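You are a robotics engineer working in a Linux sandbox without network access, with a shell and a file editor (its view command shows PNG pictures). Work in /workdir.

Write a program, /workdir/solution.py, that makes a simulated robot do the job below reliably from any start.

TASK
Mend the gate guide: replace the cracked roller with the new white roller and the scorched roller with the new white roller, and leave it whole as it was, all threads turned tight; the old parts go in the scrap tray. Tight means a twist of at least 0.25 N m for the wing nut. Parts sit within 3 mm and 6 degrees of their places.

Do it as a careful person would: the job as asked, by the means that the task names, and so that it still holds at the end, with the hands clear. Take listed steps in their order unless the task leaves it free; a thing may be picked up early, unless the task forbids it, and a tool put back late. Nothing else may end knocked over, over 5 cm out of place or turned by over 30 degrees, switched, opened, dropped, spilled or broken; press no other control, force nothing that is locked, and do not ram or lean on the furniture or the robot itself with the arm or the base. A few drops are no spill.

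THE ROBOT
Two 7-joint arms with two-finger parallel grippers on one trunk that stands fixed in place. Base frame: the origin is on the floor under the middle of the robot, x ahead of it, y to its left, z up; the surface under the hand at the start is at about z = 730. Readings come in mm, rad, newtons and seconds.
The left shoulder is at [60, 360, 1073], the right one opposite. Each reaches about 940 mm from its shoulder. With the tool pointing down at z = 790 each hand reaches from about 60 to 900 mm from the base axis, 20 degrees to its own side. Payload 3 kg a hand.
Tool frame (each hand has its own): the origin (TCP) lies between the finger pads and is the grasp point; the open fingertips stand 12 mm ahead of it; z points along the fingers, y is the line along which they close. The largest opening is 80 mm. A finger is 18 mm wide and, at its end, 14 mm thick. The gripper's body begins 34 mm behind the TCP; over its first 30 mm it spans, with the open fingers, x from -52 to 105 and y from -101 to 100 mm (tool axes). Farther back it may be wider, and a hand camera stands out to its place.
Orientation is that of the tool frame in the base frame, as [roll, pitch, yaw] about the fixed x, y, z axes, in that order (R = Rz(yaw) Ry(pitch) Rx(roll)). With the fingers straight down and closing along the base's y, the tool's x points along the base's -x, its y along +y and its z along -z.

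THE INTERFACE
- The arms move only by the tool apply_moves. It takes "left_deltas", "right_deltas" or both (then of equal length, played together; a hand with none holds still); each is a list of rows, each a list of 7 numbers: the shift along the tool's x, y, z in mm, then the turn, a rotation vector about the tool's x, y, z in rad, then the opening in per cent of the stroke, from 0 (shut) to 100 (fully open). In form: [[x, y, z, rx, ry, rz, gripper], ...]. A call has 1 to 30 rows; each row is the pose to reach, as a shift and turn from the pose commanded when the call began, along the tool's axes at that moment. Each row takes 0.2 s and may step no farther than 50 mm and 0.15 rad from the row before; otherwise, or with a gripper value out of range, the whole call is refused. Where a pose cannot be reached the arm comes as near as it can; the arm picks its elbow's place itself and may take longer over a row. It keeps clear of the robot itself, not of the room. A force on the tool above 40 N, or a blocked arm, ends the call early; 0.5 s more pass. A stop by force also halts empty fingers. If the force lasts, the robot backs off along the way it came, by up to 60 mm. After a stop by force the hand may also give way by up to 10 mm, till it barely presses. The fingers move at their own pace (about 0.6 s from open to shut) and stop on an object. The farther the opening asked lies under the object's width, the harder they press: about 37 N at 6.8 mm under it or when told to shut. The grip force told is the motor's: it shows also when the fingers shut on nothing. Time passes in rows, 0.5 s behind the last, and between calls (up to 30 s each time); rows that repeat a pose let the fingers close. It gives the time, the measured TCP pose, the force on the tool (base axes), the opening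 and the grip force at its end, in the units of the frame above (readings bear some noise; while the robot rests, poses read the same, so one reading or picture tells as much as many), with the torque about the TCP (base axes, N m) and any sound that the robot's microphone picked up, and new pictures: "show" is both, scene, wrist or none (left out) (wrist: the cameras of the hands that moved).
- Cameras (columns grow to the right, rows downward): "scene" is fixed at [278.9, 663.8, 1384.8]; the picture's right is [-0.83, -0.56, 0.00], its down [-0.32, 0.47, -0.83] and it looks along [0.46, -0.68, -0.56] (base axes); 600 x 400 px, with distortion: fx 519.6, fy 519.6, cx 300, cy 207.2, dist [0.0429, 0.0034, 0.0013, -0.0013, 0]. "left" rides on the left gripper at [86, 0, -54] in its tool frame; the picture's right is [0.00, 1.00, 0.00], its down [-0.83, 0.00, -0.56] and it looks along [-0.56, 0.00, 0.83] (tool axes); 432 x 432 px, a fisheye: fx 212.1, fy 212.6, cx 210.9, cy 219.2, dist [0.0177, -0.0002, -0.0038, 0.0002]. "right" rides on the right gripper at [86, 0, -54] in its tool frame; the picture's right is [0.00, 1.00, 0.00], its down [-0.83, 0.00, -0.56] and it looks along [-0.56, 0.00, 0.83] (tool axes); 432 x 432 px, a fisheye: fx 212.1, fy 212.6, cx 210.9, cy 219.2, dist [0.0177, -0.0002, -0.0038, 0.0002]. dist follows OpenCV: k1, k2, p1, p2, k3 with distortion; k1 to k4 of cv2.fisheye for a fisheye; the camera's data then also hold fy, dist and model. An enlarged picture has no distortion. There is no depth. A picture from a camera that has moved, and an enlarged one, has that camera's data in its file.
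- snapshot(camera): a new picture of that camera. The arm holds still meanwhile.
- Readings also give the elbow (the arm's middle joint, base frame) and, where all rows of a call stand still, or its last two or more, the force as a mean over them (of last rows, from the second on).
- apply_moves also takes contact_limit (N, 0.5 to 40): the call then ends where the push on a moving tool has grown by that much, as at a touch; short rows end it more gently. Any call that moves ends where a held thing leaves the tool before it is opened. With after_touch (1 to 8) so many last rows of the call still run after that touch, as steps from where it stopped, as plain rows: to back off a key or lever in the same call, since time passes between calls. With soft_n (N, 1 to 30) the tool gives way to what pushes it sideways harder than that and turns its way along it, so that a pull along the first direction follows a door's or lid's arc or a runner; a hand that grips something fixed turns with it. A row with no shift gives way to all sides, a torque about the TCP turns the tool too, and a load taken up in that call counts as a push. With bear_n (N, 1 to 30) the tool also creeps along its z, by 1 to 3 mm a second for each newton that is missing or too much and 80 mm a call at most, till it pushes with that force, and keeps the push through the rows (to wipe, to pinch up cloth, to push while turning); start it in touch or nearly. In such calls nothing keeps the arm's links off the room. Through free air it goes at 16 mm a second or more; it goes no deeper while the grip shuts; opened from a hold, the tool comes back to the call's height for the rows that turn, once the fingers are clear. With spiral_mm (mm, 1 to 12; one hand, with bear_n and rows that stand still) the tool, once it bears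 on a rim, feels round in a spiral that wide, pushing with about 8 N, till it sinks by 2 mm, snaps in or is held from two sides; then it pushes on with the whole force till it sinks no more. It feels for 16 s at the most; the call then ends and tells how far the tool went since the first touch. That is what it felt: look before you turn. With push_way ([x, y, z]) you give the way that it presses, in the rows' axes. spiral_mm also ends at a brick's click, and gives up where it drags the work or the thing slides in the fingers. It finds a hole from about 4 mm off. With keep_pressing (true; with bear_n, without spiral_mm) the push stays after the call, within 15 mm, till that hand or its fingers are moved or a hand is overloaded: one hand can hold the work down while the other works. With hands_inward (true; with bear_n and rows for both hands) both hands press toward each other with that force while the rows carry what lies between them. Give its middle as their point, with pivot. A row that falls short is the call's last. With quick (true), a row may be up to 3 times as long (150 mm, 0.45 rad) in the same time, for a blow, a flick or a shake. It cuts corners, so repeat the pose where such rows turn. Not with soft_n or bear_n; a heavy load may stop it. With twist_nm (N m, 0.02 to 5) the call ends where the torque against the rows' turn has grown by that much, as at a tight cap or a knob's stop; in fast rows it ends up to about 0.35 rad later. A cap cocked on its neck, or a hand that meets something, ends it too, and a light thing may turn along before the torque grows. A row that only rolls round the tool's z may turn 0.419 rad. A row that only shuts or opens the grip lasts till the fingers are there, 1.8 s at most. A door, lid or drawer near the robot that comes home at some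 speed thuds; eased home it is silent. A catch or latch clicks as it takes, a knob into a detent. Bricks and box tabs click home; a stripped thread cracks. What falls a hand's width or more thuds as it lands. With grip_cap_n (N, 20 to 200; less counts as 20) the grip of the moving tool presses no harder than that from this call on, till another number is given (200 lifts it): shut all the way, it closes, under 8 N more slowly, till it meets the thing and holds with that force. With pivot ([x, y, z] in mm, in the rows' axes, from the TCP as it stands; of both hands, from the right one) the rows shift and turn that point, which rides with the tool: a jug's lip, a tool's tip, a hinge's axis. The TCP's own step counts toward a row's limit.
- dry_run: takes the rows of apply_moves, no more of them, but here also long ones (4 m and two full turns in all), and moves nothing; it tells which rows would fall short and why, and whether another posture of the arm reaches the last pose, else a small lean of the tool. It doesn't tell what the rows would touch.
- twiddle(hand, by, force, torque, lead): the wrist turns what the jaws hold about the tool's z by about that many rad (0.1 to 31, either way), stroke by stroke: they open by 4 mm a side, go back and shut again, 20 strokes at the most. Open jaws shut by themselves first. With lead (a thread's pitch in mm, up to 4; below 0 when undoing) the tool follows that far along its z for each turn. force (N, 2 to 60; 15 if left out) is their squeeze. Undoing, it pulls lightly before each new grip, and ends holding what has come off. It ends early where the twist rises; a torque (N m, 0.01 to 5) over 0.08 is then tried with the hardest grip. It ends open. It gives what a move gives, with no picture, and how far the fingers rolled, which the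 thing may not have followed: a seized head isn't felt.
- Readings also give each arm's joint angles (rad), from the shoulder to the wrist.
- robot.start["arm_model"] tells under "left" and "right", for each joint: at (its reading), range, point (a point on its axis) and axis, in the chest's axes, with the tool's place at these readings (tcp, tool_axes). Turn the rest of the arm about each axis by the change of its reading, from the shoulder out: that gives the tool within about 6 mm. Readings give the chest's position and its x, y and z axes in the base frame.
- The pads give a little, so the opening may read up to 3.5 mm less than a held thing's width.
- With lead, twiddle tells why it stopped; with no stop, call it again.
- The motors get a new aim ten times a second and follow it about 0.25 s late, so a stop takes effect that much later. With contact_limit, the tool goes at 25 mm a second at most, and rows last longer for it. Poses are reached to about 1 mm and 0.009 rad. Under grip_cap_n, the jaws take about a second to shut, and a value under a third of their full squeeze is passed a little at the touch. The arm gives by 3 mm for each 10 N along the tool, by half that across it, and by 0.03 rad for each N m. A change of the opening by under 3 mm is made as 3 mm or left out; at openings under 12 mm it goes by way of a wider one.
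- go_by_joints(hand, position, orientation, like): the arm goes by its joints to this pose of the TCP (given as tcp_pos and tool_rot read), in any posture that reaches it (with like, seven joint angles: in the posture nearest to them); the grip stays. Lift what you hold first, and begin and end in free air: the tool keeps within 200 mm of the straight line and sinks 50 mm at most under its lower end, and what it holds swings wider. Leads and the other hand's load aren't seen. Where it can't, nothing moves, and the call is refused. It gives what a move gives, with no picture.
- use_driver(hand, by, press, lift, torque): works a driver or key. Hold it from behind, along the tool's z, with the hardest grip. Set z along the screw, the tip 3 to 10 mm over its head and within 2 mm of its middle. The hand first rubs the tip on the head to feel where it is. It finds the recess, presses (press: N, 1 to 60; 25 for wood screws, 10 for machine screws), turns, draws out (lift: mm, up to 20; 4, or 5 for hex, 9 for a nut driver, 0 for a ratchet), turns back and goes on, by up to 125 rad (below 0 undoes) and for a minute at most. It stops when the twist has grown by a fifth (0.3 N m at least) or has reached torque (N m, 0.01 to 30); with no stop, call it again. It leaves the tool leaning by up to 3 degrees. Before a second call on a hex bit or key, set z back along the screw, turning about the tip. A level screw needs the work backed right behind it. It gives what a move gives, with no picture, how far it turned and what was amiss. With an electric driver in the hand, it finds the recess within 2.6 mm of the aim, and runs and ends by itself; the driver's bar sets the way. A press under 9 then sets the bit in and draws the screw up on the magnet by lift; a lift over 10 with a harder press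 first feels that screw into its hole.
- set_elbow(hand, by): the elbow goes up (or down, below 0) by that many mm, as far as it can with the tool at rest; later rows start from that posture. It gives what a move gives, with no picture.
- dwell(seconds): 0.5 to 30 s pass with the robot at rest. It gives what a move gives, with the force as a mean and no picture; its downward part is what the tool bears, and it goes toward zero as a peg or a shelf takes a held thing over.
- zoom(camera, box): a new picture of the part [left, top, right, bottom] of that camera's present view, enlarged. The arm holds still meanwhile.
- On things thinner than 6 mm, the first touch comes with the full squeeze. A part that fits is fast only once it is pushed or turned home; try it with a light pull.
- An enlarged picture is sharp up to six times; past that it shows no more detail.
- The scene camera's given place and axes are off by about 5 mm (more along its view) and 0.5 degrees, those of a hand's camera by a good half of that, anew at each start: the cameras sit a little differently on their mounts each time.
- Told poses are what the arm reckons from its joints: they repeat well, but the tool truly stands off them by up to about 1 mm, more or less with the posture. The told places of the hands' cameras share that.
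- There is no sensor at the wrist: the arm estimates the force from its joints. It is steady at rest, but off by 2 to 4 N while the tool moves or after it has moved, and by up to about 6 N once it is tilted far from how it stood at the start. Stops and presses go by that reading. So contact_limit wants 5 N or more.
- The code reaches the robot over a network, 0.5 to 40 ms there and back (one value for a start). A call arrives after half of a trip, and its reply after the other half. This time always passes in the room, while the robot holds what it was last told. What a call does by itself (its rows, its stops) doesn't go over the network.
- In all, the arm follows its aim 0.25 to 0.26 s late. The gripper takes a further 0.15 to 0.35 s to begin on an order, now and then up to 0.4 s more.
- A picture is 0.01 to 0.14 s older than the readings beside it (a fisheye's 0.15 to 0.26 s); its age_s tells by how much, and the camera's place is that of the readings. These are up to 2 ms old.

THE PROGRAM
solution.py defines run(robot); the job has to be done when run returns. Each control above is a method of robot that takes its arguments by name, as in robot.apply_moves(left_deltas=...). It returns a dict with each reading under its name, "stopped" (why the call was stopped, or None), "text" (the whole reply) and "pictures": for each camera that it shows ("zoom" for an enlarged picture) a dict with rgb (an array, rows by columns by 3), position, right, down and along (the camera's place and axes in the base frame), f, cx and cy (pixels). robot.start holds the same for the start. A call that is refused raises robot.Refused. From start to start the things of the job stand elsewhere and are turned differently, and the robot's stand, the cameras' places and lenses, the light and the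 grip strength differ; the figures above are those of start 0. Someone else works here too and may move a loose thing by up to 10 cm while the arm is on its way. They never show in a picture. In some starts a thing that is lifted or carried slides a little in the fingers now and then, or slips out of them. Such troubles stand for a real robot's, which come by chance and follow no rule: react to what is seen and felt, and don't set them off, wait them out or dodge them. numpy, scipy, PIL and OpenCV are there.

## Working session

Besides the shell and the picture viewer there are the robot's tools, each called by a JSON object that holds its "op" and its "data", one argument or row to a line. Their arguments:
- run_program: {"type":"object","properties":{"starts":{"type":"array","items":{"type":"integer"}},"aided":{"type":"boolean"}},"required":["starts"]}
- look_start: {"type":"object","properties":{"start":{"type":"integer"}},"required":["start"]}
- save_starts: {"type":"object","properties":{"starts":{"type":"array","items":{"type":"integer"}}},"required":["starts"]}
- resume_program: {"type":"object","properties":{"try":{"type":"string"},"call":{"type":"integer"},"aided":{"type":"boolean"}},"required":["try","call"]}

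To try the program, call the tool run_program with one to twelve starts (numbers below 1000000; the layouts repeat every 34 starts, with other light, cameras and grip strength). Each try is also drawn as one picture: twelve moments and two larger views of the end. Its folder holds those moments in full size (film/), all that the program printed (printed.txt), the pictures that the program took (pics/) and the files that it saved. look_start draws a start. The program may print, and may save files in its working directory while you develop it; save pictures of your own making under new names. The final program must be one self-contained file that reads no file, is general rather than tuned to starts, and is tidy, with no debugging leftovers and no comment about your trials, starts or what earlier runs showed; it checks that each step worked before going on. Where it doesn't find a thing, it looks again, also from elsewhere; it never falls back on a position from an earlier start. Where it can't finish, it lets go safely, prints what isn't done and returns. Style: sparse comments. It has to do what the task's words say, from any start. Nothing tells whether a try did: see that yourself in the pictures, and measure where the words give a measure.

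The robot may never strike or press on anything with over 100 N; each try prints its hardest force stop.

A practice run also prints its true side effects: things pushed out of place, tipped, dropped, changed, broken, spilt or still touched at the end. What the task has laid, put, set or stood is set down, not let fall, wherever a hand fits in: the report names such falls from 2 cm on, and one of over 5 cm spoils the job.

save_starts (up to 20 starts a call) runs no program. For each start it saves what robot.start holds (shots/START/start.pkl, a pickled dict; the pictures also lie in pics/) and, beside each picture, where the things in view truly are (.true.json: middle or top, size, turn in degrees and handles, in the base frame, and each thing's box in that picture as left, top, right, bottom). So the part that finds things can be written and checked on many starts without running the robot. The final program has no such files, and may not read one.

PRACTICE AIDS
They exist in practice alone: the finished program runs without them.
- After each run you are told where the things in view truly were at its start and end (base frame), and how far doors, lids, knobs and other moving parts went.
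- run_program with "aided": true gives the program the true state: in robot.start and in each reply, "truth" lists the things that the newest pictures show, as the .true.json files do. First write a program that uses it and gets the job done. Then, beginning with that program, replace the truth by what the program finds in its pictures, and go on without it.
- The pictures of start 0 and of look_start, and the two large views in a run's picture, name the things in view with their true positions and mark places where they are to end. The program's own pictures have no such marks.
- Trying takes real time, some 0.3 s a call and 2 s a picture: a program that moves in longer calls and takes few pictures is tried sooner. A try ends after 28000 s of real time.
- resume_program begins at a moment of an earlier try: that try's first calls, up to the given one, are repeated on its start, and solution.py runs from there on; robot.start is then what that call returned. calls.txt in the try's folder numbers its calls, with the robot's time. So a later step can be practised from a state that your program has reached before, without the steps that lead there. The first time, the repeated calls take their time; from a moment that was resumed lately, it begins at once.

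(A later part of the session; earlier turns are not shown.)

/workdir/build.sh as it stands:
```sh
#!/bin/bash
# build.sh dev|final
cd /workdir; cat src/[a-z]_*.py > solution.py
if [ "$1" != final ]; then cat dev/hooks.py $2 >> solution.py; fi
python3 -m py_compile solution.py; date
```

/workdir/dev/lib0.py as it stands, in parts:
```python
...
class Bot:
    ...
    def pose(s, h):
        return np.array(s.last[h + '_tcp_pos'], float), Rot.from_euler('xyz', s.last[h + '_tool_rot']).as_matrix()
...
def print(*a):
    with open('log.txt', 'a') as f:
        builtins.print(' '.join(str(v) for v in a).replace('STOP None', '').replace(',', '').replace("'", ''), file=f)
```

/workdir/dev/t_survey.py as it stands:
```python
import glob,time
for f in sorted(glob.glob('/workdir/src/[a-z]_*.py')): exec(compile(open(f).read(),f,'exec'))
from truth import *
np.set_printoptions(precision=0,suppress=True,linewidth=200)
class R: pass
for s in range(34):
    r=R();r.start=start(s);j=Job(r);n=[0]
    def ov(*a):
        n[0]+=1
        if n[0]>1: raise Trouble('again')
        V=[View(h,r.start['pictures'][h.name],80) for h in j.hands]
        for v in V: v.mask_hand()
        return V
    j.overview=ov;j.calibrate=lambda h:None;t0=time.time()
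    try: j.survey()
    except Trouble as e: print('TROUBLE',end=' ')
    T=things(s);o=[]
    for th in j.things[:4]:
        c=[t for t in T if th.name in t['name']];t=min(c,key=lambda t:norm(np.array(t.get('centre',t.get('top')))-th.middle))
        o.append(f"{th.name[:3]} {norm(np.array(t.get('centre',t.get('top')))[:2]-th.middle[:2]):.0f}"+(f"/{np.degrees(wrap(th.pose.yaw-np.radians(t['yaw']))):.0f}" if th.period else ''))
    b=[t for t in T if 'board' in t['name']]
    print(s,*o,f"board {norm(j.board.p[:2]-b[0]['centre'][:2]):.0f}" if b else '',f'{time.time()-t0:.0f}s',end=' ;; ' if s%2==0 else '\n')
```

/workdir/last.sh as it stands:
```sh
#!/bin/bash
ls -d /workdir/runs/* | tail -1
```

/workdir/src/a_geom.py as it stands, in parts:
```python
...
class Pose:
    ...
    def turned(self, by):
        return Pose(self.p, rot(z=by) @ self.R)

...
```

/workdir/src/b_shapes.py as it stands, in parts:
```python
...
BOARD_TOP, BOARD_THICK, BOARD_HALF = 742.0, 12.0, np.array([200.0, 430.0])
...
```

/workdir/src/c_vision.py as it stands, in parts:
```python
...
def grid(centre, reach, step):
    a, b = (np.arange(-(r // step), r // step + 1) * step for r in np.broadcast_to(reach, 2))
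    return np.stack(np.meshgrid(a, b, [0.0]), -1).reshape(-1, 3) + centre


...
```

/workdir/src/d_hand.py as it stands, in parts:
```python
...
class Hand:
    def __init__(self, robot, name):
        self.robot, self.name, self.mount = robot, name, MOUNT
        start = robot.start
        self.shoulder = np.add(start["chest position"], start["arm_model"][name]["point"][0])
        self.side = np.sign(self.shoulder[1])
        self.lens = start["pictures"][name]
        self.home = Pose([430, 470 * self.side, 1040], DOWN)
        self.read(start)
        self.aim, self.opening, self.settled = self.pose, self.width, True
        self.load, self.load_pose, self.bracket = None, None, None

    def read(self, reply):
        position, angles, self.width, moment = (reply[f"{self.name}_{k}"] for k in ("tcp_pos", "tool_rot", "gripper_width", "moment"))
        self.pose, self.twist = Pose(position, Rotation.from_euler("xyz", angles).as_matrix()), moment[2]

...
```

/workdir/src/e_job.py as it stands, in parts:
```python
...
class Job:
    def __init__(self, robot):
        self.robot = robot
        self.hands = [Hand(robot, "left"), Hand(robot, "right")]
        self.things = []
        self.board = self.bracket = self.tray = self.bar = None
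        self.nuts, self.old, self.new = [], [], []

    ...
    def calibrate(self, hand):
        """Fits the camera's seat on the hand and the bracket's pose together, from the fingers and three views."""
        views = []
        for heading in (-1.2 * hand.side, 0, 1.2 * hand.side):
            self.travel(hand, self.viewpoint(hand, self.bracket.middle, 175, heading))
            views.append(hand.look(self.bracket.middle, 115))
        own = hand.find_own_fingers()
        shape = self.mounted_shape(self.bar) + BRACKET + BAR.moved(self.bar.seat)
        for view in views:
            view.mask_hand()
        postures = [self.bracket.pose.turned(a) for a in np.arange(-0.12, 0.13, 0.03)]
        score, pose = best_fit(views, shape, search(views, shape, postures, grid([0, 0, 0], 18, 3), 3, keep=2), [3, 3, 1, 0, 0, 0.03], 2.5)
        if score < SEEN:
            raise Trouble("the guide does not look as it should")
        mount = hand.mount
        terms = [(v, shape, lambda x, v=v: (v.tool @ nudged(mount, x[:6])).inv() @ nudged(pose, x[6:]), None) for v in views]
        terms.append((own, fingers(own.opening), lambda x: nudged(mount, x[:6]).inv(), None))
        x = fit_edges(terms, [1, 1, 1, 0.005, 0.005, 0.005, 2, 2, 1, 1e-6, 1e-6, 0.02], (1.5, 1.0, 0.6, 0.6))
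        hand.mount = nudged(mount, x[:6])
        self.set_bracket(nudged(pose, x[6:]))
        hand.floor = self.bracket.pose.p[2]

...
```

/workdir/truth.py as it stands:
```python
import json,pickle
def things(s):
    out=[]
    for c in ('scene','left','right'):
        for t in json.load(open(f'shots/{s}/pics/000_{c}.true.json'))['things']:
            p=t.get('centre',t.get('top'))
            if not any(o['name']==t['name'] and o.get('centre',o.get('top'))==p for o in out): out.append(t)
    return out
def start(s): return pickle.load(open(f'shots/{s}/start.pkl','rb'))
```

```bash
cd /workdir && PYTHONPATH=$PYTHONPATH:. python3 dev/t_survey.py
```

```text
0 bra 7/-5 scr 3/-0 whi 7 whi 7  13s ;; 1 bra 12/-3 scr 6/2 whi 4 whi 3 board 2 14s
2 bra 11/-6 scr 3/-1 whi 7 whi 5  13s ;; 3 bra 5/0 scr 5/0 whi 6 whi 7 board 5 12s
4 bra 19/0 scr 5/-0 whi 2 whi 5 board 7 13s ;; 5 bra 7/-2 scr 0/-0 whi 6 whi 5 board 4 12s
6 bra 3/0 scr 11/-0 whi 3 whi 1 board 7 11s ;; 7 bra 13/2 scr 3/-1 whi 6 whi 8 board 3 11s
8 bra 4/1 scr 1/1 whi 8 whi 8  12s ;; 9 bra 9/-0 scr 5/0 whi 7 whi 8 board 4 11s
10 bra 7/-1 scr 5/1 whi 5 whi 3 board 3 11s ;; 11 bra 7/0 scr 7/-1 whi 7 whi 5 board 5 11s
12 bra 8/-5 scr 3/-0 whi 3 whi 5  13s ;; 13 bra 6/-0 scr 6/-0 whi 6 whi 7  12s
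14 bra 8/-4 scr 3/-0 whi 9 whi 15  14s ;; 15 bra 13/7 scr 6/0 whi 5 whi 1 board 4 12s
16 bra 8/6 scr 2/-0 whi 8 whi 1 board 1 13s ;; 17 bra 6/-5 scr 6/-0 whi 2 whi 9 board 6 12s
18 bra 11/-1 scr 5/0 whi 7 whi 8  12s ;; 19 bra 1/-0 scr 4/-0 whi 2 whi 3  13s
20 bra 4/0 scr 2/0 whi 11 whi 7  13s ;; 21 bra 15/1 scr 7/-0 whi 1 whi 3 board 3 12s
22 bra 15/0 scr 7/-0 whi 3 whi 13 board 2 12s ;; 23 bra 15/-2 scr 2/0 whi 8 whi 6 board 3 13s
24 bra 10/0 scr 5/-1 whi 6 whi 6  13s ;; 25 bra 10/-4 scr 3/-0 whi 5 whi 6  12s
26 bra 7/1 scr 7/-1 whi 7 whi 7 board 6 12s ;; 27 bra 20/-3 scr 5/-1 whi 4 whi 4 board 4 12s
28 bra 13/9 scr 2/1 whi 3 whi 2 board 3 15s ;; 29 bra 3/-0 scr 0/-0 whi 2 whi 4 board 3 12s
30 bra 8/-0 scr 6/0 whi 3 whi 2 board 3 13s ;; 31 bra 6/1 scr 1/-1 whi 1 whi 3 board 1 14s
32 bra 10/-1 scr 4/-1 whi 17 whi 2 board 4 12s ;; 33 bra 3/0 scr 3/-0 whi 3 whi 5 board 4 15s
```

```bash
cd /workdir && python3 - <<'E'
import re
p='src/e_job.py';s=open(p).read()
s=s.replace("postures = [self.bracket.pose.turned(a) for a in np.arange(-0.12, 0.13, 0.03)]","postures = [self.bracket.pose.turned(a) for a in np.arange(-0.21, 0.22, 0.03)]")
s=s.replace("grid([0, 0, 0], 18, 3), 3, keep=2)","grid([0, 0, 0], 27, 3), 3, keep=2)")
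open(p,'w').write(s)
p='src/d_hand.py';s=open(p).read()
s=s.replace("self.load, self.load_pose, self.bracket = None, None, None","self.load, self.load_pose, self.floor = None, None, BOARD_TOP")
open(p,'w').write(s)
E
./build.sh dev
```

```text
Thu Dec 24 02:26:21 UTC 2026
```

{"op": "run_program", "data": {
  "starts": [0,1,3],
  "aided": true
}}

```text
start 0: the program ran to its end; ended at 0 s after 0 calls; force stops 0; side effects: none; picture: runs/012_start0/film.png
truly, at the start (base frame, mm): guide bracket middle [724.0, 63.0, 794.0], turned -108.0 degrees; white roller middle [805.0, -160.0, 768.0], turned -67.0 degrees; white roller middle [899.0, -249.0, 768.0], turned -64.0 degrees; bridge bar middle [724.0, 63.0, 827.0], turned -108.0 degrees; wing nut middle [740.0, 113.0, 844.0], turned -108.0 degrees; wing nut middle [708.0, 14.0, 844.0], turned -108.0 degrees; cracked roller middle [740.0, 113.0, 794.0], turned -108.0 degrees; scorched roller middle [708.0, 14.0, 794.0], turned -108.0 degrees; scrap tray top [840.0, 306.0, 746.0], turned -91.0 degrees
truly, at the end (base frame, mm): guide bracket middle [724.0, 63.0, 794.0], turned -108.0 degrees; white roller middle [805.0, -160.0, 768.0], turned -67.0 degrees; white roller middle [899.0, -249.0, 768.0], turned -64.0 degrees; bridge bar middle [724.0, 63.0, 827.0], turned -108.0 degrees; wing nut middle [740.0, 113.0, 844.0], turned -108.0 degrees; wing nut middle [708.0, 14.0, 844.0], turned -108.0 degrees; cracked roller middle [740.0, 113.0, 794.0], turned -108.0 degrees; scorched roller middle [708.0, 14.0, 794.0], turned -108.0 degrees; scrap tray top [840.0, 306.0, 746.0], turned -91.0 degrees
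CRASH

start 1: the program ran to its end; ended at 0 s after 0 calls; force stops 0; side effects: none; picture: runs/012_start1/film.png
truly, at the start (base frame, mm): guide bracket middle [731.0, -208.0, 794.0], turned -97.0 degrees; white roller middle [835.0, 205.0, 768.0], turned 79.0 degrees; white roller middle [869.0, -271.0, 768.0], turned -169.0 degrees; bridge bar middle [731.0, -208.0, 827.0], turned -97.0 degrees; wing nut middle [737.0, -156.0, 844.0], turned -97.0 degrees; wing nut middle [724.0, -259.0, 844.0], turned -97.0 degrees; cracked roller middle [737.0, -156.0, 794.0], turned -97.0 degrees; scorched roller middle [724.0, -259.0, 794.0], turned -97.0 degrees; scrap tray top [837.0, 346.0, 746.0], turned -92.0 degrees; cloth middle [602.0, -511.0, 741.0], its own corners [[629.0, -551.0, 731.0], [663.0, -452.0, 731.0], [526.0, -430.0, 731.0], [537.0, -571.0, 733.0]], 54% lying open; brown job board middle [749.0, 79.0, 736.0], turned -92.0 degrees
truly, at the end (base frame, mm): guide bracket middle [731.0, -208.0, 794.0], turned -97.0 degrees; white roller middle [835.0, 205.0, 768.0], turned 79.0 degrees; white roller middle [869.0, -271.0, 768.0], turned -169.0 degrees; bridge bar middle [731.0, -208.0, 827.0], turned -97.0 degrees; wing nut middle [737.0, -156.0, 844.0], turned -97.0 degrees; wing nut middle [724.0, -259.0, 844.0], turned -97.0 degrees; cracked roller middle [737.0, -156.0, 794.0], turned -97.0 degrees; scorched roller middle [724.0, -259.0, 794.0], turned -97.0 degrees; scrap tray top [837.0, 346.0, 746.0], turned -92.0 degrees; cloth middle [602.0, -511.0, 741.0], its own corners [[629.0, -551.0, 731.0], [663.0, -452.0, 731.0], [526.0, -430.0, 731.0], [537.0, -571.0, 733.0]], 54% lying open; brown job board middle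 [749.0, 79.0, 736.0], turned -92.0 degrees
CRASH

start 3: the program ran to its end; ended at 0 s after 0 calls; force stops 0; side effects: none; picture: runs/012_start3/film.png
truly, at the start (base frame, mm): guide bracket middle [788.0, -59.0, 794.0], turned -37.0 degrees; white roller middle [813.0, -271.0, 768.0], turned 69.0 degrees; white roller middle [802.0, -455.0, 768.0], turned 91.0 degrees; bridge bar middle [788.0, -59.0, 827.0], turned -37.0 degrees; wing nut middle [747.0, -27.0, 844.0], turned -37.0 degrees; wing nut middle [830.0, -90.0, 844.0], turned -37.0 degrees; cracked roller middle [747.0, -27.0, 794.0], turned -37.0 degrees; scorched roller middle [830.0, -90.0, 794.0], turned -37.0 degrees; scrap tray top [831.0, 177.0, 746.0], turned -92.0 degrees; brown job board middle [741.0, -90.0, 736.0], turned -92.0 degrees
truly, at the end (base frame, mm): guide bracket middle [788.0, -59.0, 794.0], turned -37.0 degrees; white roller middle [813.0, -271.0, 768.0], turned 69.0 degrees; white roller middle [802.0, -455.0, 768.0], turned 91.0 degrees; bridge bar middle [788.0, -59.0, 827.0], turned -37.0 degrees; wing nut middle [747.0, -27.0, 844.0], turned -37.0 degrees; wing nut middle [830.0, -90.0, 844.0], turned -37.0 degrees; cracked roller middle [747.0, -27.0, 794.0], turned -37.0 degrees; scorched roller middle [830.0, -90.0, 794.0], turned -37.0 degrees; scrap tray top [831.0, 177.0, 746.0], turned -92.0 degrees; brown job board middle [741.0, -90.0, 736.0], turned -92.0 degrees
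CRASH
```

```bash
cd /workdir && cat runs/012_start0/log.txt; python3 -c "
from truth import *
s=start(0);print(s.keys()); print(s['arm_model']['left'].keys())"
```

```text
   0    0.0 STEP find the parts cpu 1
   0    0.0 CRASH Traceback (most recent call last):
  File "solution.py", line 1178, in run
    try: _run(Proxy(robot))
         ~~~~^^^^^^^^^^^^^^
  File "solution.py", line 1104, in run
    step()
    ~~~~^^
  File "solution.py", line 1174, in <lambda>
    yield name, (lambda name=name, step=step: (log('STEP', name, f"cpu {time.process_time():.0f}"), step()))
                                                                                                    ~~~~^^
  File "solution.py", line 613, in survey
    views = self.overview(*station)
  File "solution.py", line 589, in overview
    self.travel(hand, Pose([x, y * hand.side, z], tool_axes(0, 0.3)), alone=False)
    ~~~~~~~~~~~^^^^^^^^^^^^^^^^^^^^^^^^^^^^^^^^^^^^^^^^^^^^^^^^^^^^^^^^^^^^^^^^^^^
  File "solution.py", line 845, in travel
    start, obstacles, part = hand.aim, self.obstacles(hand.load), hand.load
                                       ~~~~~~~~~~~~~~^^^^^^^^^^^
  File "solution.py", line 772, in obstacles
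    return np.vstack([self.board @ card] + [t.pose @ t.shape.edges[::2, :3] for t in self.things if t is not but])
                      ~~~~~~~~~~~^~~~~~
ValueError: matmul: Input operand 0 does not have enough dimensions (has 0, gufunc core with signature (n?,k),(k,m?)->(n?,m?) requires 1)

   0    0.0 END cpu 1
dict_keys(['stopped', 'text', 'time_s', 'left_tcp_pos', 'left_tool_rot', 'left_wrist_force', 'left_moment', 'left_gripper_width', 'left_gripper_force', 'left_joint angles', 'left_elbow', 'right_tcp_pos', 'right_tool_rot', 'right_wrist_force', 'right_moment', 'right_gripper_width', 'right_gripper_force', 'right_joint angles', 'right_elbow', 'chest position', 'chest axes', 'pictures', 'arm_model'])
dict_keys(['at', 'range', 'point', 'axis', 'slides', 'tcp', 'tool_axes'])
```

```bash
cd /workdir && python3 - <<'E'
p='src/e_job.py';s=open(p).read()
s=s.replace("""        self.board = self.bracket = self.tray = self.bar = None
""","""        self.board = Pose([730, 0, BOARD_TOP])
        self.bracket = self.tray = self.bar = None
""")
open(p,'w').write(s)
E
./build.sh dev
```

```text
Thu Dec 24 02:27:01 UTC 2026
```

{"op": "run_program", "data": {
  "starts": [0],
  "aided": true
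}}

```text
start 0: the program ran to its end; ended at 835 s after 398 calls; force stops 0; side effects: none; picture: runs/013_start0/film.png
truly, at the start (base frame, mm): guide bracket middle [724.0, 63.0, 794.0], turned -108.0 degrees; white roller middle [805.0, -160.0, 768.0], turned -67.0 degrees; white roller middle [899.0, -249.0, 768.0], turned -64.0 degrees; bridge bar middle [724.0, 63.0, 827.0], turned -108.0 degrees; wing nut middle [740.0, 113.0, 844.0], turned -108.0 degrees; wing nut middle [708.0, 14.0, 844.0], turned -108.0 degrees; cracked roller middle [740.0, 113.0, 794.0], turned -108.0 degrees; scorched roller middle [708.0, 14.0, 794.0], turned -108.0 degrees; scrap tray top [840.0, 306.0, 746.0], turned -91.0 degrees
truly, at the end (base frame, mm): guide bracket middle [724.0, 63.0, 794.0], turned -108.0 degrees; white roller middle [740.0, 112.0, 794.0], turned -52.0 degrees; white roller middle [708.0, 13.0, 794.0], turned -50.0 degrees; bridge bar middle [724.0, 64.0, 827.0], turned -108.0 degrees; wing nut middle [740.0, 113.0, 844.0], turned -49.0 degrees; wing nut middle [708.0, 14.0, 844.0], turned 3.0 degrees; cracked roller middle [821.0, 347.0, 772.0], turned -93.0 degrees; scorched roller middle [819.0, 265.0, 772.0], turned -122.0 degrees; scrap tray top [840.0, 305.0, 746.0], turned -91.0 degrees; cloth middle [602.0, -511.0, 741.0], its own corners [[629.0, -551.0, 731.0], [663.0, -452.0, 731.0], [526.0, -430.0, 731.0], [537.0, -571.0, 733.0]], 54% lying open
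done
```

```bash
cd /workdir; cat $(./last.sh)/log.txt | cut -c1-230
```

```text
   0    0.0 STEP find the parts cpu 1
   4    4.4   found bracket [720.7  55.7 794. ] yaw -109.4 tilt 0.0 | ERR [-3.3 -7.3  0. ] true yaw -108.0 tilt 0
   4    4.4   found scrap tray [838.1 305.8 756. ] yaw -91.0 tilt 0.0 | ERR [-1.9 -0.2  0. ] true yaw -91.0 tilt 0
   4    4.4   found white roller [ 801.9 -165.1  768. ] yaw -1.4 tilt 0.0 | ERR [-3.1 -5.1 -0. ] true yaw -67.0 tilt 0
   4    4.4   found white roller [ 895.5 -254.9  768. ] yaw -1.4 tilt 0.0 | ERR [-3.5 -5.9 -0. ] true yaw -64.0 tilt 0
  12   31.5   calib v5 left 0.81 [ 0.3 -2.9 -1.7] [0.03, -0.05, -0.01] bracket [724.   63.1 794.8] yaw -107.6 tilt 0.0 | ERR [0.  0.1 0.8] true yaw -108.0 tilt 0
  20   48.0   calib v9 right 0.81 [-0.2  2.8 -2.7] [0.0, -0.09, -0.01] bracket [723.1  61.6 794. ] yaw -108.0 tilt 0.0 | ERR [-0.9 -1.4  0. ] true yaw -108.0 tilt 0
  20   48.0 STEP undo a wing nut cpu 16
  23   57.8   brack v10 left 0.89 bracket [723.9  62.8 794.8] yaw -107.5 tilt 0.0 | ERR [-0.1 -0.2  0.8] true yaw -108.0 tilt 0
  24   57.8   sight v11 left True 0.60 M wing nut [739.8 112.7 845.4] yaw -108.2 tilt 0.8 | ERR [-0.2 -0.3  1.4] true yaw -108.0 tilt 0
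  27   62.5   lower short 0.3 off [-0.2  0.   0.3] aim [-0.1  0.1  0. ] w 37.0 stretch 636
  61  157.6   brack v12 left 0.77 bracket [724.4  62.8 794.8] yaw -107.5 tilt 0.0 | ERR [ 0.4 -0.2  0.8] true yaw -108.0 tilt 0
  62  157.6   sight v13 left True 0.74 M wing nut [739.8 112.6 854.6] yaw -19.6 tilt 0.5 | ERR [-0.2 -0.4  1.6] true yaw -20.0 tilt 0
  62  157.6 STEP lay a wing nut aside cpu 17
  64  162.1   brack v14 left 0.80 bracket [724.   62.8 794.8] yaw -107.5 tilt 0.0 | ERR [ 0.  -0.2  0.8] true yaw -108.0 tilt 0
  65  162.1   sight v15 left True 0.73 M wing nut [739.4 112.7 854.3] yaw -19.5 tilt 0.5 | ERR [-0.6 -0.3  1.3] true yaw -20.0 tilt 0
  69  168.9   lower short 0.4 off [ 0.5 -0.6  0.4] aim [ 0.  -0.1  0. ] w 42.0 stretch 635
  72  172.6   pick left wing nut True w 19.3 [739.4 112.7 856.3] [  0.   -0.  -19.5] stretch 635
  74  175.9   load v16 True 0.67 w 19.3 slid [-0.5 -0.1 -0.3] [-0.4  0.3 -0.2] wing nut [616.3 141.7 791.3] yaw -19.4 tilt 0.7 | ERR [ 0.3 -0.3  1.3] true yaw -19.0 tilt 0
  77  180.0   lower short 0.8 off [-0.2  0.1  0.8] aim [-0.1  0.5  0. ] w 19.3 stretch 521
  79  183.2   put True
  80  183.2   sight v17 left True 0.69 - wing nut [616.2 142.1 756.1] yaw -19.3 tilt 0.2 | ERR [0.2 0.1 2.1] true yaw -19.0 tilt 0
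  80  183.2 STEP undo a wing nut cpu 22
  82  188.3   brack v18 left 0.79 bracket [723.5  63.  794.8] yaw -107.7 tilt 0.0 | ERR [-0.5  0.   0.8] true yaw -108.0 tilt 0
  83  188.3   sight v19 left True 0.70 M wing nut [708.2  13.5 845.3] yaw -108.1 tilt 0.4 | ERR [ 0.2 -0.5  1.3] true yaw -108.0 tilt 0
  86  192.9   lower short 0.2 off [-0.7 -0.2  0.2] aim [-0.6  0.2  0. ] w 37.4 stretch 647
 120  290.0   brack v20 left 0.77 bracket [724.   63.8 794.8] yaw -107.7 tilt 0.0 | ERR [ 0.  -0.2  0.8] true yaw -108.0 tilt 0
 121  290.0   sight v21 left True 0.65 M wing nut [709.8  12.6 850.6] yaw -27.6 tilt 0.5 | ERR [ 1.8 -1.4 -2.4] true yaw -28.0 tilt 0
 123  292.2   brack v22 left 0.82 bracket [724.3  63.9 794.8] yaw -107.8 tilt 0.0 | ERR [ 0.3 -0.1  0.8] true yaw -108.0 tilt 0
 124  292.2   sight v23 left True 0.65 M wing nut [709.9  12.8 851.5] yaw -27.8 tilt 0.7 | ERR [ 1.9 -1.2 -1.5] true yaw -28.0 tilt 0
 127  296.9   lower short 1.4 off [-0.4 -0.8  1.4] aim [-0.5 -0.3  0. ] w 37.2 stretch 647
 145  342.9   brack v24 left 0.82 bracket [724.3  63.8 794.8] yaw -107.8 tilt 0.0 | ERR [ 0.3 -0.2  0.8] true yaw -108.0 tilt 0
 146  342.9   sight v25 left True 0.60 M wing nut [708.3  14.4 854.7] yaw -28.9 tilt 0.4 | ERR [0.3 0.4 1.7] true yaw -29.0 tilt 0
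 146  342.9 STEP lay a wing nut aside cpu 24
 149  354.5   brack v26 right 0.81 bracket [723.4  62.6 794. ] yaw -107.9 tilt 0.0 | ERR [-0.6 -1.4  0. ] true yaw -108.0 tilt 0
 150  354.5   sight v27 right True 0.59 M wing nut [707.3  13.2 854.2] yaw -29.4 tilt 0.3 | ERR [-0.7 -0.8  1.2] true yaw -29.0 tilt 0
 154  361.1   lower short 0.4 off [-0.   0.5  0.4] aim [ 0.  -0.3  0. ] w 42.0 stretch 659
 157  364.6   pick right wing nut True w 19.5 [707.3  13.2 856.2] [  0.   -0.  -29.4] stretch 659
 159  368.7   load v28 True 0.58 w 19.5 slid [-0.6  0.5  0.1] [ 0.9  2.4 -0.1] wing nut [ 688.6 -119.4  789.8] yaw 30.3 tilt 2.6 | ERR [-0.4 -1.4  0.8] true yaw 31.0 tilt 0
 162  372.6   lower short 0.9 off [0.  0.3 0.9] aim [ 0.4 -0.5  0. ] w 19.5 stretch 588
 164  375.8   put True
 165  375.8   sight v29 right True 0.62 - wing nut [ 688.8 -120.3  755.5] yaw 30.4 tilt 0.2 | ERR [-1.2 -1.3  1.5] true yaw 31.0 tilt 0
 165  375.8 STEP lay the bar aside cpu 29
 168  384.7   brack v30 left 0.86 bracket [723.5  63.3 794.8] yaw -107.7 tilt 0.0 | ERR [-0.5 -0.7  0.8] true yaw -108.0 tilt 0
 169  384.7   sight v31 left True 0.85 M bridge bar [723.5  63.1 828.6] yaw -107.7 tilt 0.8 | ERR [-0.5 -0.9  1.6] true yaw -108.0 tilt 0
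 173  391.0   lower short 1.0 off [-0.9 -0.2  1. ] aim [-0.4 -0.2  0. ] w 54.0 stretch 640
 176  396.1   pick left bridge bar True w 31.7 [723.6  63.  836.6] [ 0.  -0.  72.3] stretch 640
 178  400.2   load v32 True 0.83 w 31.7 slid [-0.5  0.5  0.1] [0.2 0.1 0. ] bridge bar [659.8 301.4 784.9] yaw -108.0 tilt 0.2 | ERR [-0.2  0.4  1.9] true yaw -108.0 tilt 1
 181  403.6   lower short 1.0 off [-0.   0.1  1. ] aim [ 0.  -0.2  0. ] w 31.7 stretch 523
 183  406.9   put True
 184  406.9   sight v33 left True 0.93 - bridge bar [660.3 300.9 749.2] yaw -107.9 tilt 0.1 | ERR [ 0.3 -0.1  2.2] true yaw -108.0 tilt 0
 184  406.9 STEP scrap an old roller cpu 30
 186  413.0   brack v34 left 0.82 bracket [724.2  62.9 794.8] yaw -107.6 tilt 0.0 | ERR [ 0.2 -1.1  0.8] true yaw -108.0 tilt 0
 187  413.0   sight v35 left True 0.84 M old roller [738.4 113.4 798.2] yaw -107.6 tilt 1.4 | ERR [-1.6  0.4  4.2] true yaw -108.0 tilt 0
 191  420.4   lower short 0.8 off [-0.2  0.1  0.8] aim [-0.  -0.1  0. ] w 61.7 stretch 635
 194  428.2   pick left old roller True w 39.3 [737.9 113.4 820.1] [  0.  -0. -20.] stretch 635
 196  432.2   load v36 True 0.79 w 39.3 slid [-1.1  0.   2.2] [ 0.1  0.1 -0. ] old roller [821.8 347.3 808.1] yaw -92.5 tilt 0.2 | ERR [-0.2  0.3  2.1] true yaw -93.0 tilt 1
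 199  435.7   lower short 1.1 off [0.2 0.  1.1] aim [-0.1  0.4  0. ] w 39.3 stretch 680
 201  438.8   put True
 202  438.8   sight v37 left True 0.87 - old roller [820.9 346.9 774.4] yaw -92.5 tilt 0.2 | ERR [-0.1 -0.1  2.4] true yaw -93.0 tilt 0
 202  438.8 STEP scrap an old roller cpu 33
 204  443.9   brack v38 left 0.76 bracket [724.2  63.9 794.8] yaw -107.6 tilt 0.0 | ERR [ 0.2 -0.1  0.8] true yaw -108.0 tilt 0
 205  443.9   sight v39 left True 0.86 M old roller [707.8  14.3 796.5] yaw -107.6 tilt 1.2 | ERR [-0.2  0.3  2.5] true yaw -108.0 tilt 0
 209  451.3   lower short 1.4 off [ 1.  -0.2  1.4] aim [ 0.7 -0.   0. ] w 61.9 stretch 648
 212  459.1   pick left old roller True w 38.9 [707.3  14.5 818.5] [  0.   -0.  -28.1] stretch 648
 214  463.6   load v40 True 0.78 w 38.9 slid [-0.2  0.2  0.8] [ 0.   0.1 -0. ] old roller [819.8 265.4 809.2] yaw -122.3 tilt 0.2 | ERR [-0.2  0.4  2.2] true yaw -122.0 tilt 1
 217  467.1   lower short 0.9 off [-0.2 -0.7  0.9] aim [-0.1 -0.5  0. ] w 38.9 stretch 684
 219  470.1   put True
 220  470.1   sight v41 left True 0.88 - old roller [818.9 264.7 774.1] yaw -122.4 tilt 0.2 | ERR [-0.1 -0.3  2.1] true yaw -122.0 tilt 0
 220  470.1 STEP fit a white roller cpu 35
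 223  478.6   sight v42 right True 0.71 - white roller [ 804.7 -161.1  768. ] yaw -1.4 tilt 0.0 | ERR [-0.3 -1.1  0. ] true yaw -67.0 tilt 0
 227  484.9   lower short -0.0 off [ 0.2 -0.  -0. ] aim [ 0.2 -0.7  0. ] w 61.9 stretch 628
 229  488.1   pick right white roller True w 39.3 [ 804.7 -161.1  790. ] [  5.2 -19.4  14.9] stretch 628
 231  492.3   brack v43 right 0.64 bracket [723.6  62.1 794. ] yaw -107.6 tilt 0.0 | ERR [-0.4 -1.9  0. ] true yaw -108.0 tilt 0
 232  492.3   load v44 True 0.71 w 39.3 slid [-1.  -0.2 -1.6] [-0.5  0.7  0. ] white roller [738.7 113.4 892.2] yaw 13.8 tilt 0.6 | ERR [-1.3 -1.6  1.2] true yaw -52.0 tilt 0
 235  499.8   lower short 1.6 off [-0.3  0.5  1.6] aim [ 0.  -0.6  0. ] w 39.3 stretch 679
 237  503.0   put True
 238  503.0   sight v45 right True 0.78 M white roller [737.9 111.  795.6] yaw 13.8 tilt 1.4 | ERR [-2.1 -2.   1.6] true yaw -52.0 tilt 0
 238  503.0 STEP fit a white roller cpu 37
 240  507.5   sight v46 right True 0.72 - white roller [ 898.1 -250.3  768. ] yaw -1.4 tilt 0.0 | ERR [-0.9 -1.3  0. ] true yaw -64.0 tilt 0
 244  513.9   lower short 0.6 off [0.3 0.1 0.6] aim [ 0.7 -0.9  0. ] w 61.9 stretch 674
 246  517.1   pick right white roller True w 39.3 [ 898.1 -250.3  790. ] [  4.6 -35.2   7.4] stretch 674
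 248  521.7   brack v47 right 0.77 bracket [722.2  61.8 794. ] yaw -108.0 tilt 0.0 | ERR [-1.8 -2.2  0. ] true yaw -108.0 tilt 0
 249  521.7   load v48 True 0.68 w 39.3 slid [-1.4 -0.1 -0.8] [-0.5  0.1  0.1] white roller [706.9  12.6 891.2] yaw 13.5 tilt 0.6 | ERR [-2.1 -1.4  1.2] true yaw -50.0 tilt 0
 252  529.1   lower short 1.1 off [0.5 0.6 1.1] aim [ 0.4 -1.   0. ] w 39.3 stretch 572
 254  533.2   put True
 255  533.2   sight v49 right True 0.74 M white roller [705.8  11.8 794.7] yaw 13.6 tilt 1.2 | ERR [-2.2 -1.2  0.7] true yaw -50.0 tilt 0
 255  533.2 STEP fit the bar cpu 38
 258  541.3   sight v50 left True 0.94 - bridge bar [660.3 300.8 749.2] yaw -107.9 tilt 0.1 | ERR [ 0.3 -0.2  2.2] true yaw -108.0 tilt 0
 262  547.4   lower short 1.0 off [ 0.1 -0.3  1. ] aim [-0.2  0.2  0. ] w 54.0 stretch 527
 264  550.3   pick left bridge bar True w 31.5 [660.3 300.8 757.2] [ 0.  -0.  72.1] stretch 527
 266  553.4   brack v51 left 0.80 bracket [723.2  63.6 794.8] yaw -107.4 tilt 0.0 | ERR [-0.8 -0.4  0.8] true yaw -108.0 tilt 0
 268  555.5   load v52 True 0.74 w 31.5 slid [-0.2 -0.3  0.5] [ 0.1  0.2 -0.1] bridge bar [722.6  61.5 869.8] yaw -107.9 tilt 0.4 | ERR [ 0.6 -0.5  1.8] true yaw -108.0 tilt 0
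 271  559.9   lower short 0.6 off [0.3 0.7 0.6] aim [-0.4  0.6  0. ] w 31.5 stretch 640
 273  563.1   put True
 274  563.1   sight v53 left True 0.74 M bridge bar [723.4  64.  828.7] yaw -107.4 tilt 0.3 | ERR [0.4 0.  1.7] true yaw -108.0 tilt 0
 274  563.1 STEP screw a wing nut tight cpu 39
 276  568.4   sight v54 left True 0.67 - wing nut [615.5 141.9 756.1] yaw -19.3 tilt 0.2 | ERR [-0.5 -0.1  2.1] true yaw -19.0 tilt 0
 280  575.0   lower short 1.0 off [-0.7 -0.4  1. ] aim [-0.6 -0.2  0. ] w 41.6 stretch 520
 282  578.1   pick left wing nut True w 18.9 [615.4 141.9 758.1] [  0.   -0.  -19.3] stretch 520
 284  581.4   brack v55 left 0.79 bracket [724.3  62.5 794.8] yaw -107.6 tilt 0.0 | ERR [ 0.3 -1.5  0.8] true yaw -108.0 tilt 0
 285  581.4   load v56 True 0.68 w 18.9 slid [ 0.2 -0.5  0.2] [ 0.4 -1.5 -0.8] wing nut [738.3 112.5 878.2] yaw -18.6 tilt 1.6 | ERR [-0.7 -0.5  2.2] true yaw -19.0 tilt 0
 288  586.0   lower short 0.9 off [-0.2  0.6  0.9] aim [-0.1 -0.1  0. ] w 18.7 stretch 641
 290  589.0   put True
 291  589.0   sight v57 left True 0.71 M wing nut [739.6 112.8 854.7] yaw -20.1 tilt 0.6 | ERR [-0.4 -0.2  1.7] true yaw -20.0 tilt 0
 293  591.0   brack v58 left 0.83 bracket [724.2  62.7 794.8] yaw -107.7 tilt 0.0 | ERR [ 0.2 -0.3  0.8] true yaw -108.0 tilt 0
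 294  591.0   sight v59 left True 0.70 M wing nut [741.  112.4 853.4] yaw -19.5 tilt 0.7 | ERR [ 1.  -0.6  0.4] true yaw -20.0 tilt 0
 297  595.6   lower short 1.2 off [ 0.2 -0.1  1.2] aim [ 0.2 -0.1  0. ] w 36.8 stretch 636
 323  687.8    ! apply_moves stopped in row 28 (left hand): the torque grew by the amount asked; the commanded pose is now the measured one
 327  690.7   tight True slack 0.10 [0.15, 0.46, 0.72, 0.77]
 328  691.5    ! apply_moves stopped in row 1 (left hand): the held thing left the tool; the commanded pose is now the measured one
 332  696.4   brack v60 left 0.88 bracket [724.3  63.1 794.8] yaw -108.0 tilt 0.0 | ERR [0.3 0.1 0.8] true yaw -108.0 tilt 0
 333  696.4   sight v61 left True 0.63 M wing nut [740.  112.5 845.7] yaw -49.6 tilt 0.6 | ERR [-0.  -0.5  1.7] true yaw -49.0 tilt 0
 333  696.4 STEP screw a wing nut tight cpu 43
 336  705.4   sight v62 right True 0.63 - wing nut [ 689.3 -120.2  755.5] yaw 30.5 tilt 0.2 | ERR [-0.7 -1.2  1.5] true yaw 31.0 tilt 0
 340  711.8   lower short 0.2 off [ 0.1 -0.3  0.2] aim [-0.5  0.1  0. ] w 42.0 stretch 595
 342  714.5   pick right wing nut True w 19.5 [ 689.3 -120.2  757.5] [ 0.  -0.  30.5] stretch 595
 344  718.0   brack v63 right 0.79 bracket [723.   62.2 794. ] yaw -107.9 tilt 0.0 | ERR [-1.  -0.8  0. ] true yaw -108.0 tilt 0
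 345  718.0   load v64 True 0.63 w 19.5 slid [-0.3  0.2 -1. ] [ 0.8 -1.3  0.5] wing nut [708.1  12.6 877.7] yaw 29.9 tilt 1.7 | ERR [-1.9 -1.4  1.7] true yaw 31.0 tilt 1
 348  722.5   lower short 1.7 off [0.2 0.9 1.7] aim [-1.2  0.3  0. ] w 19.3 stretch 664
 350  725.7   put True
 351  725.7   sight v65 right True 0.64 M wing nut [706.9  12.7 854.4] yaw 31.1 tilt 0.4 | ERR [-1.1 -1.3  1.4] true yaw 31.0 tilt 0
 354  734.5   brack v66 left 0.88 bracket [723.   61.1 794.8] yaw -107.9 tilt 0.0 | ERR [-1.  -1.9  0.8] true yaw -108.0 tilt 0
 355  734.5   sight v67 left True 0.63 M wing nut [707.1  13.3 855.8] yaw 31.8 tilt 0.1 | ERR [-0.9 -0.7  2.8] true yaw 31.0 tilt 0
 358  739.1   lower short -0.1 off [-0.2 -0.5 -0.1] aim [-0.1 -0.5  0. ] w 36.8 stretch 647
 384  817.9    ! apply_moves stopped in row 17 (left hand): the torque grew by the amount asked; the commanded pose is now the measured one
 391  822.9   tight True slack 0.01 [0.19, 0.4, 0.46, 0.41, 0.5, 0.55, 0.78]
 392  823.6    ! apply_moves stopped in row 1 (left hand): the held thing left the tool; the commanded pose is now the measured one
 396  829.8   brack v68 left 0.83 bracket [723.9  63.1 794.8] yaw -107.9 tilt 0.0 | ERR [-0.1  0.1  0.8] true yaw -108.0 tilt 0
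 397  829.8   sight v69 left True 0.58 M wing nut [707.7  13.8 845.6] yaw 3.4 tilt 0.4 | ERR [-0.3 -0.2  1.6] true yaw 3.0 tilt 0
 398  834.6 END cpu 47
```

View /workdir/runs/013_start0/film.png

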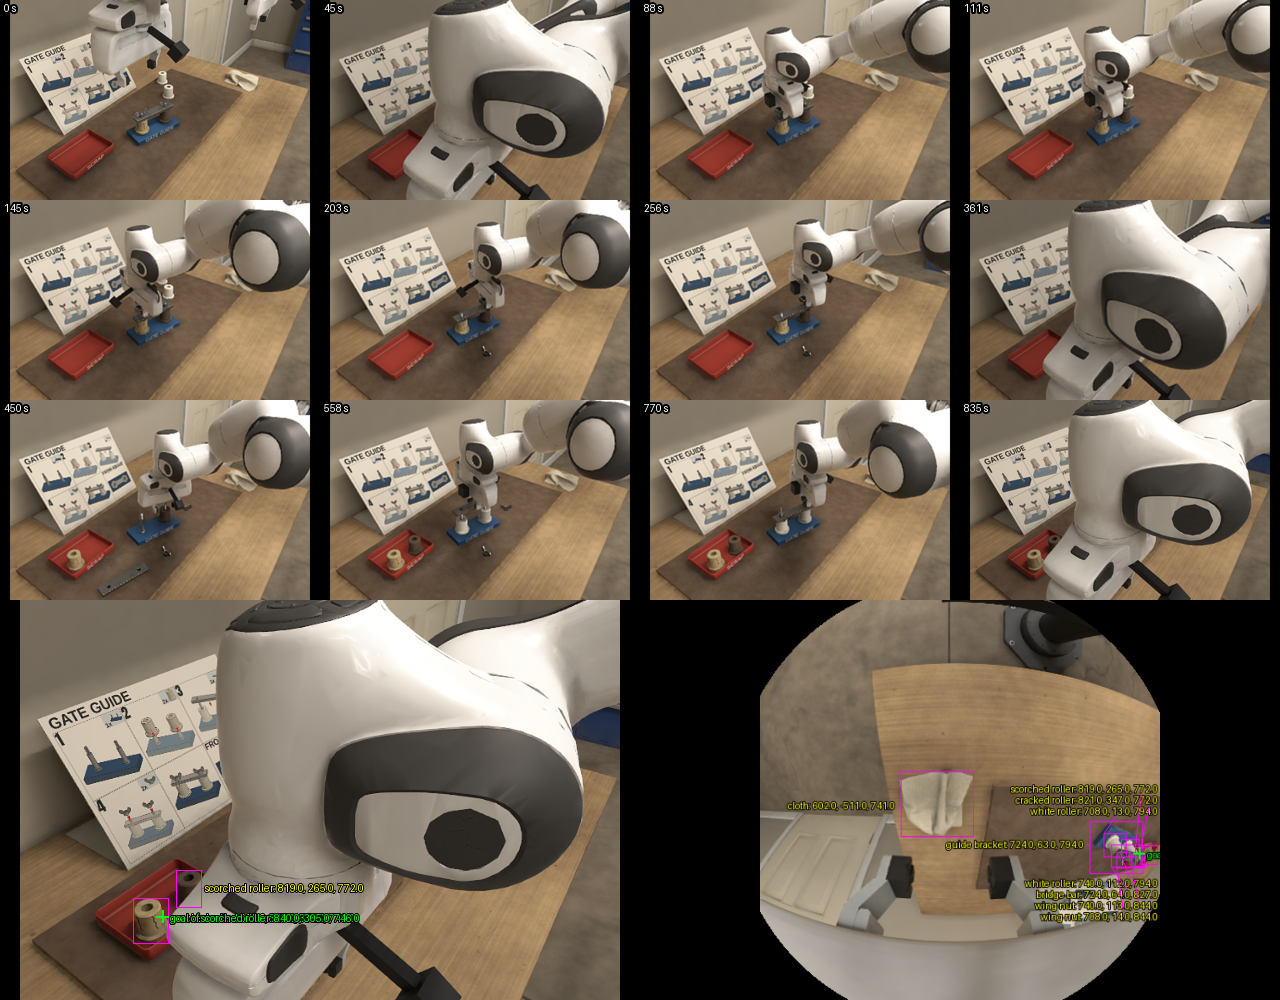

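```bash
cd /workdir && ls runs/013_start0 runs/013_start0/film; du -sh runs/013_start0; df -h . | tail -1; sed -n 320,332p runs/013_start0/calls.txt | cut -c1-250
```

```text
runs/013_start0:
calls.txt
film
film.png
log.txt
pics
printed.txt
solution.py
views.pkl

runs/013_start0/film:
00_0s.png
01_45s.png
02_88s.png
03_111s.png
04_145s.png
05_203s.png
06_256s.png
07_361s.png
08_450s.png
09_558s.png
10_770s.png
11_835s.png
38M	runs/013_start0
/dev/vda        252G  1.7G   80G   2% /
320 671.5 s apply_moves
321 677.8 s apply_moves
322 681.7 s apply_moves
323 687.8 s apply_moves
324 688.5 s apply_moves
325 689.2 s apply_moves
326 690.0 s apply_moves
327 690.7 s apply_moves
328 691.5 s apply_moves
329 692.8 s apply_moves
330 694.1 s apply_moves
331 696.4 s apply_moves
332 696.5 s zoom
```

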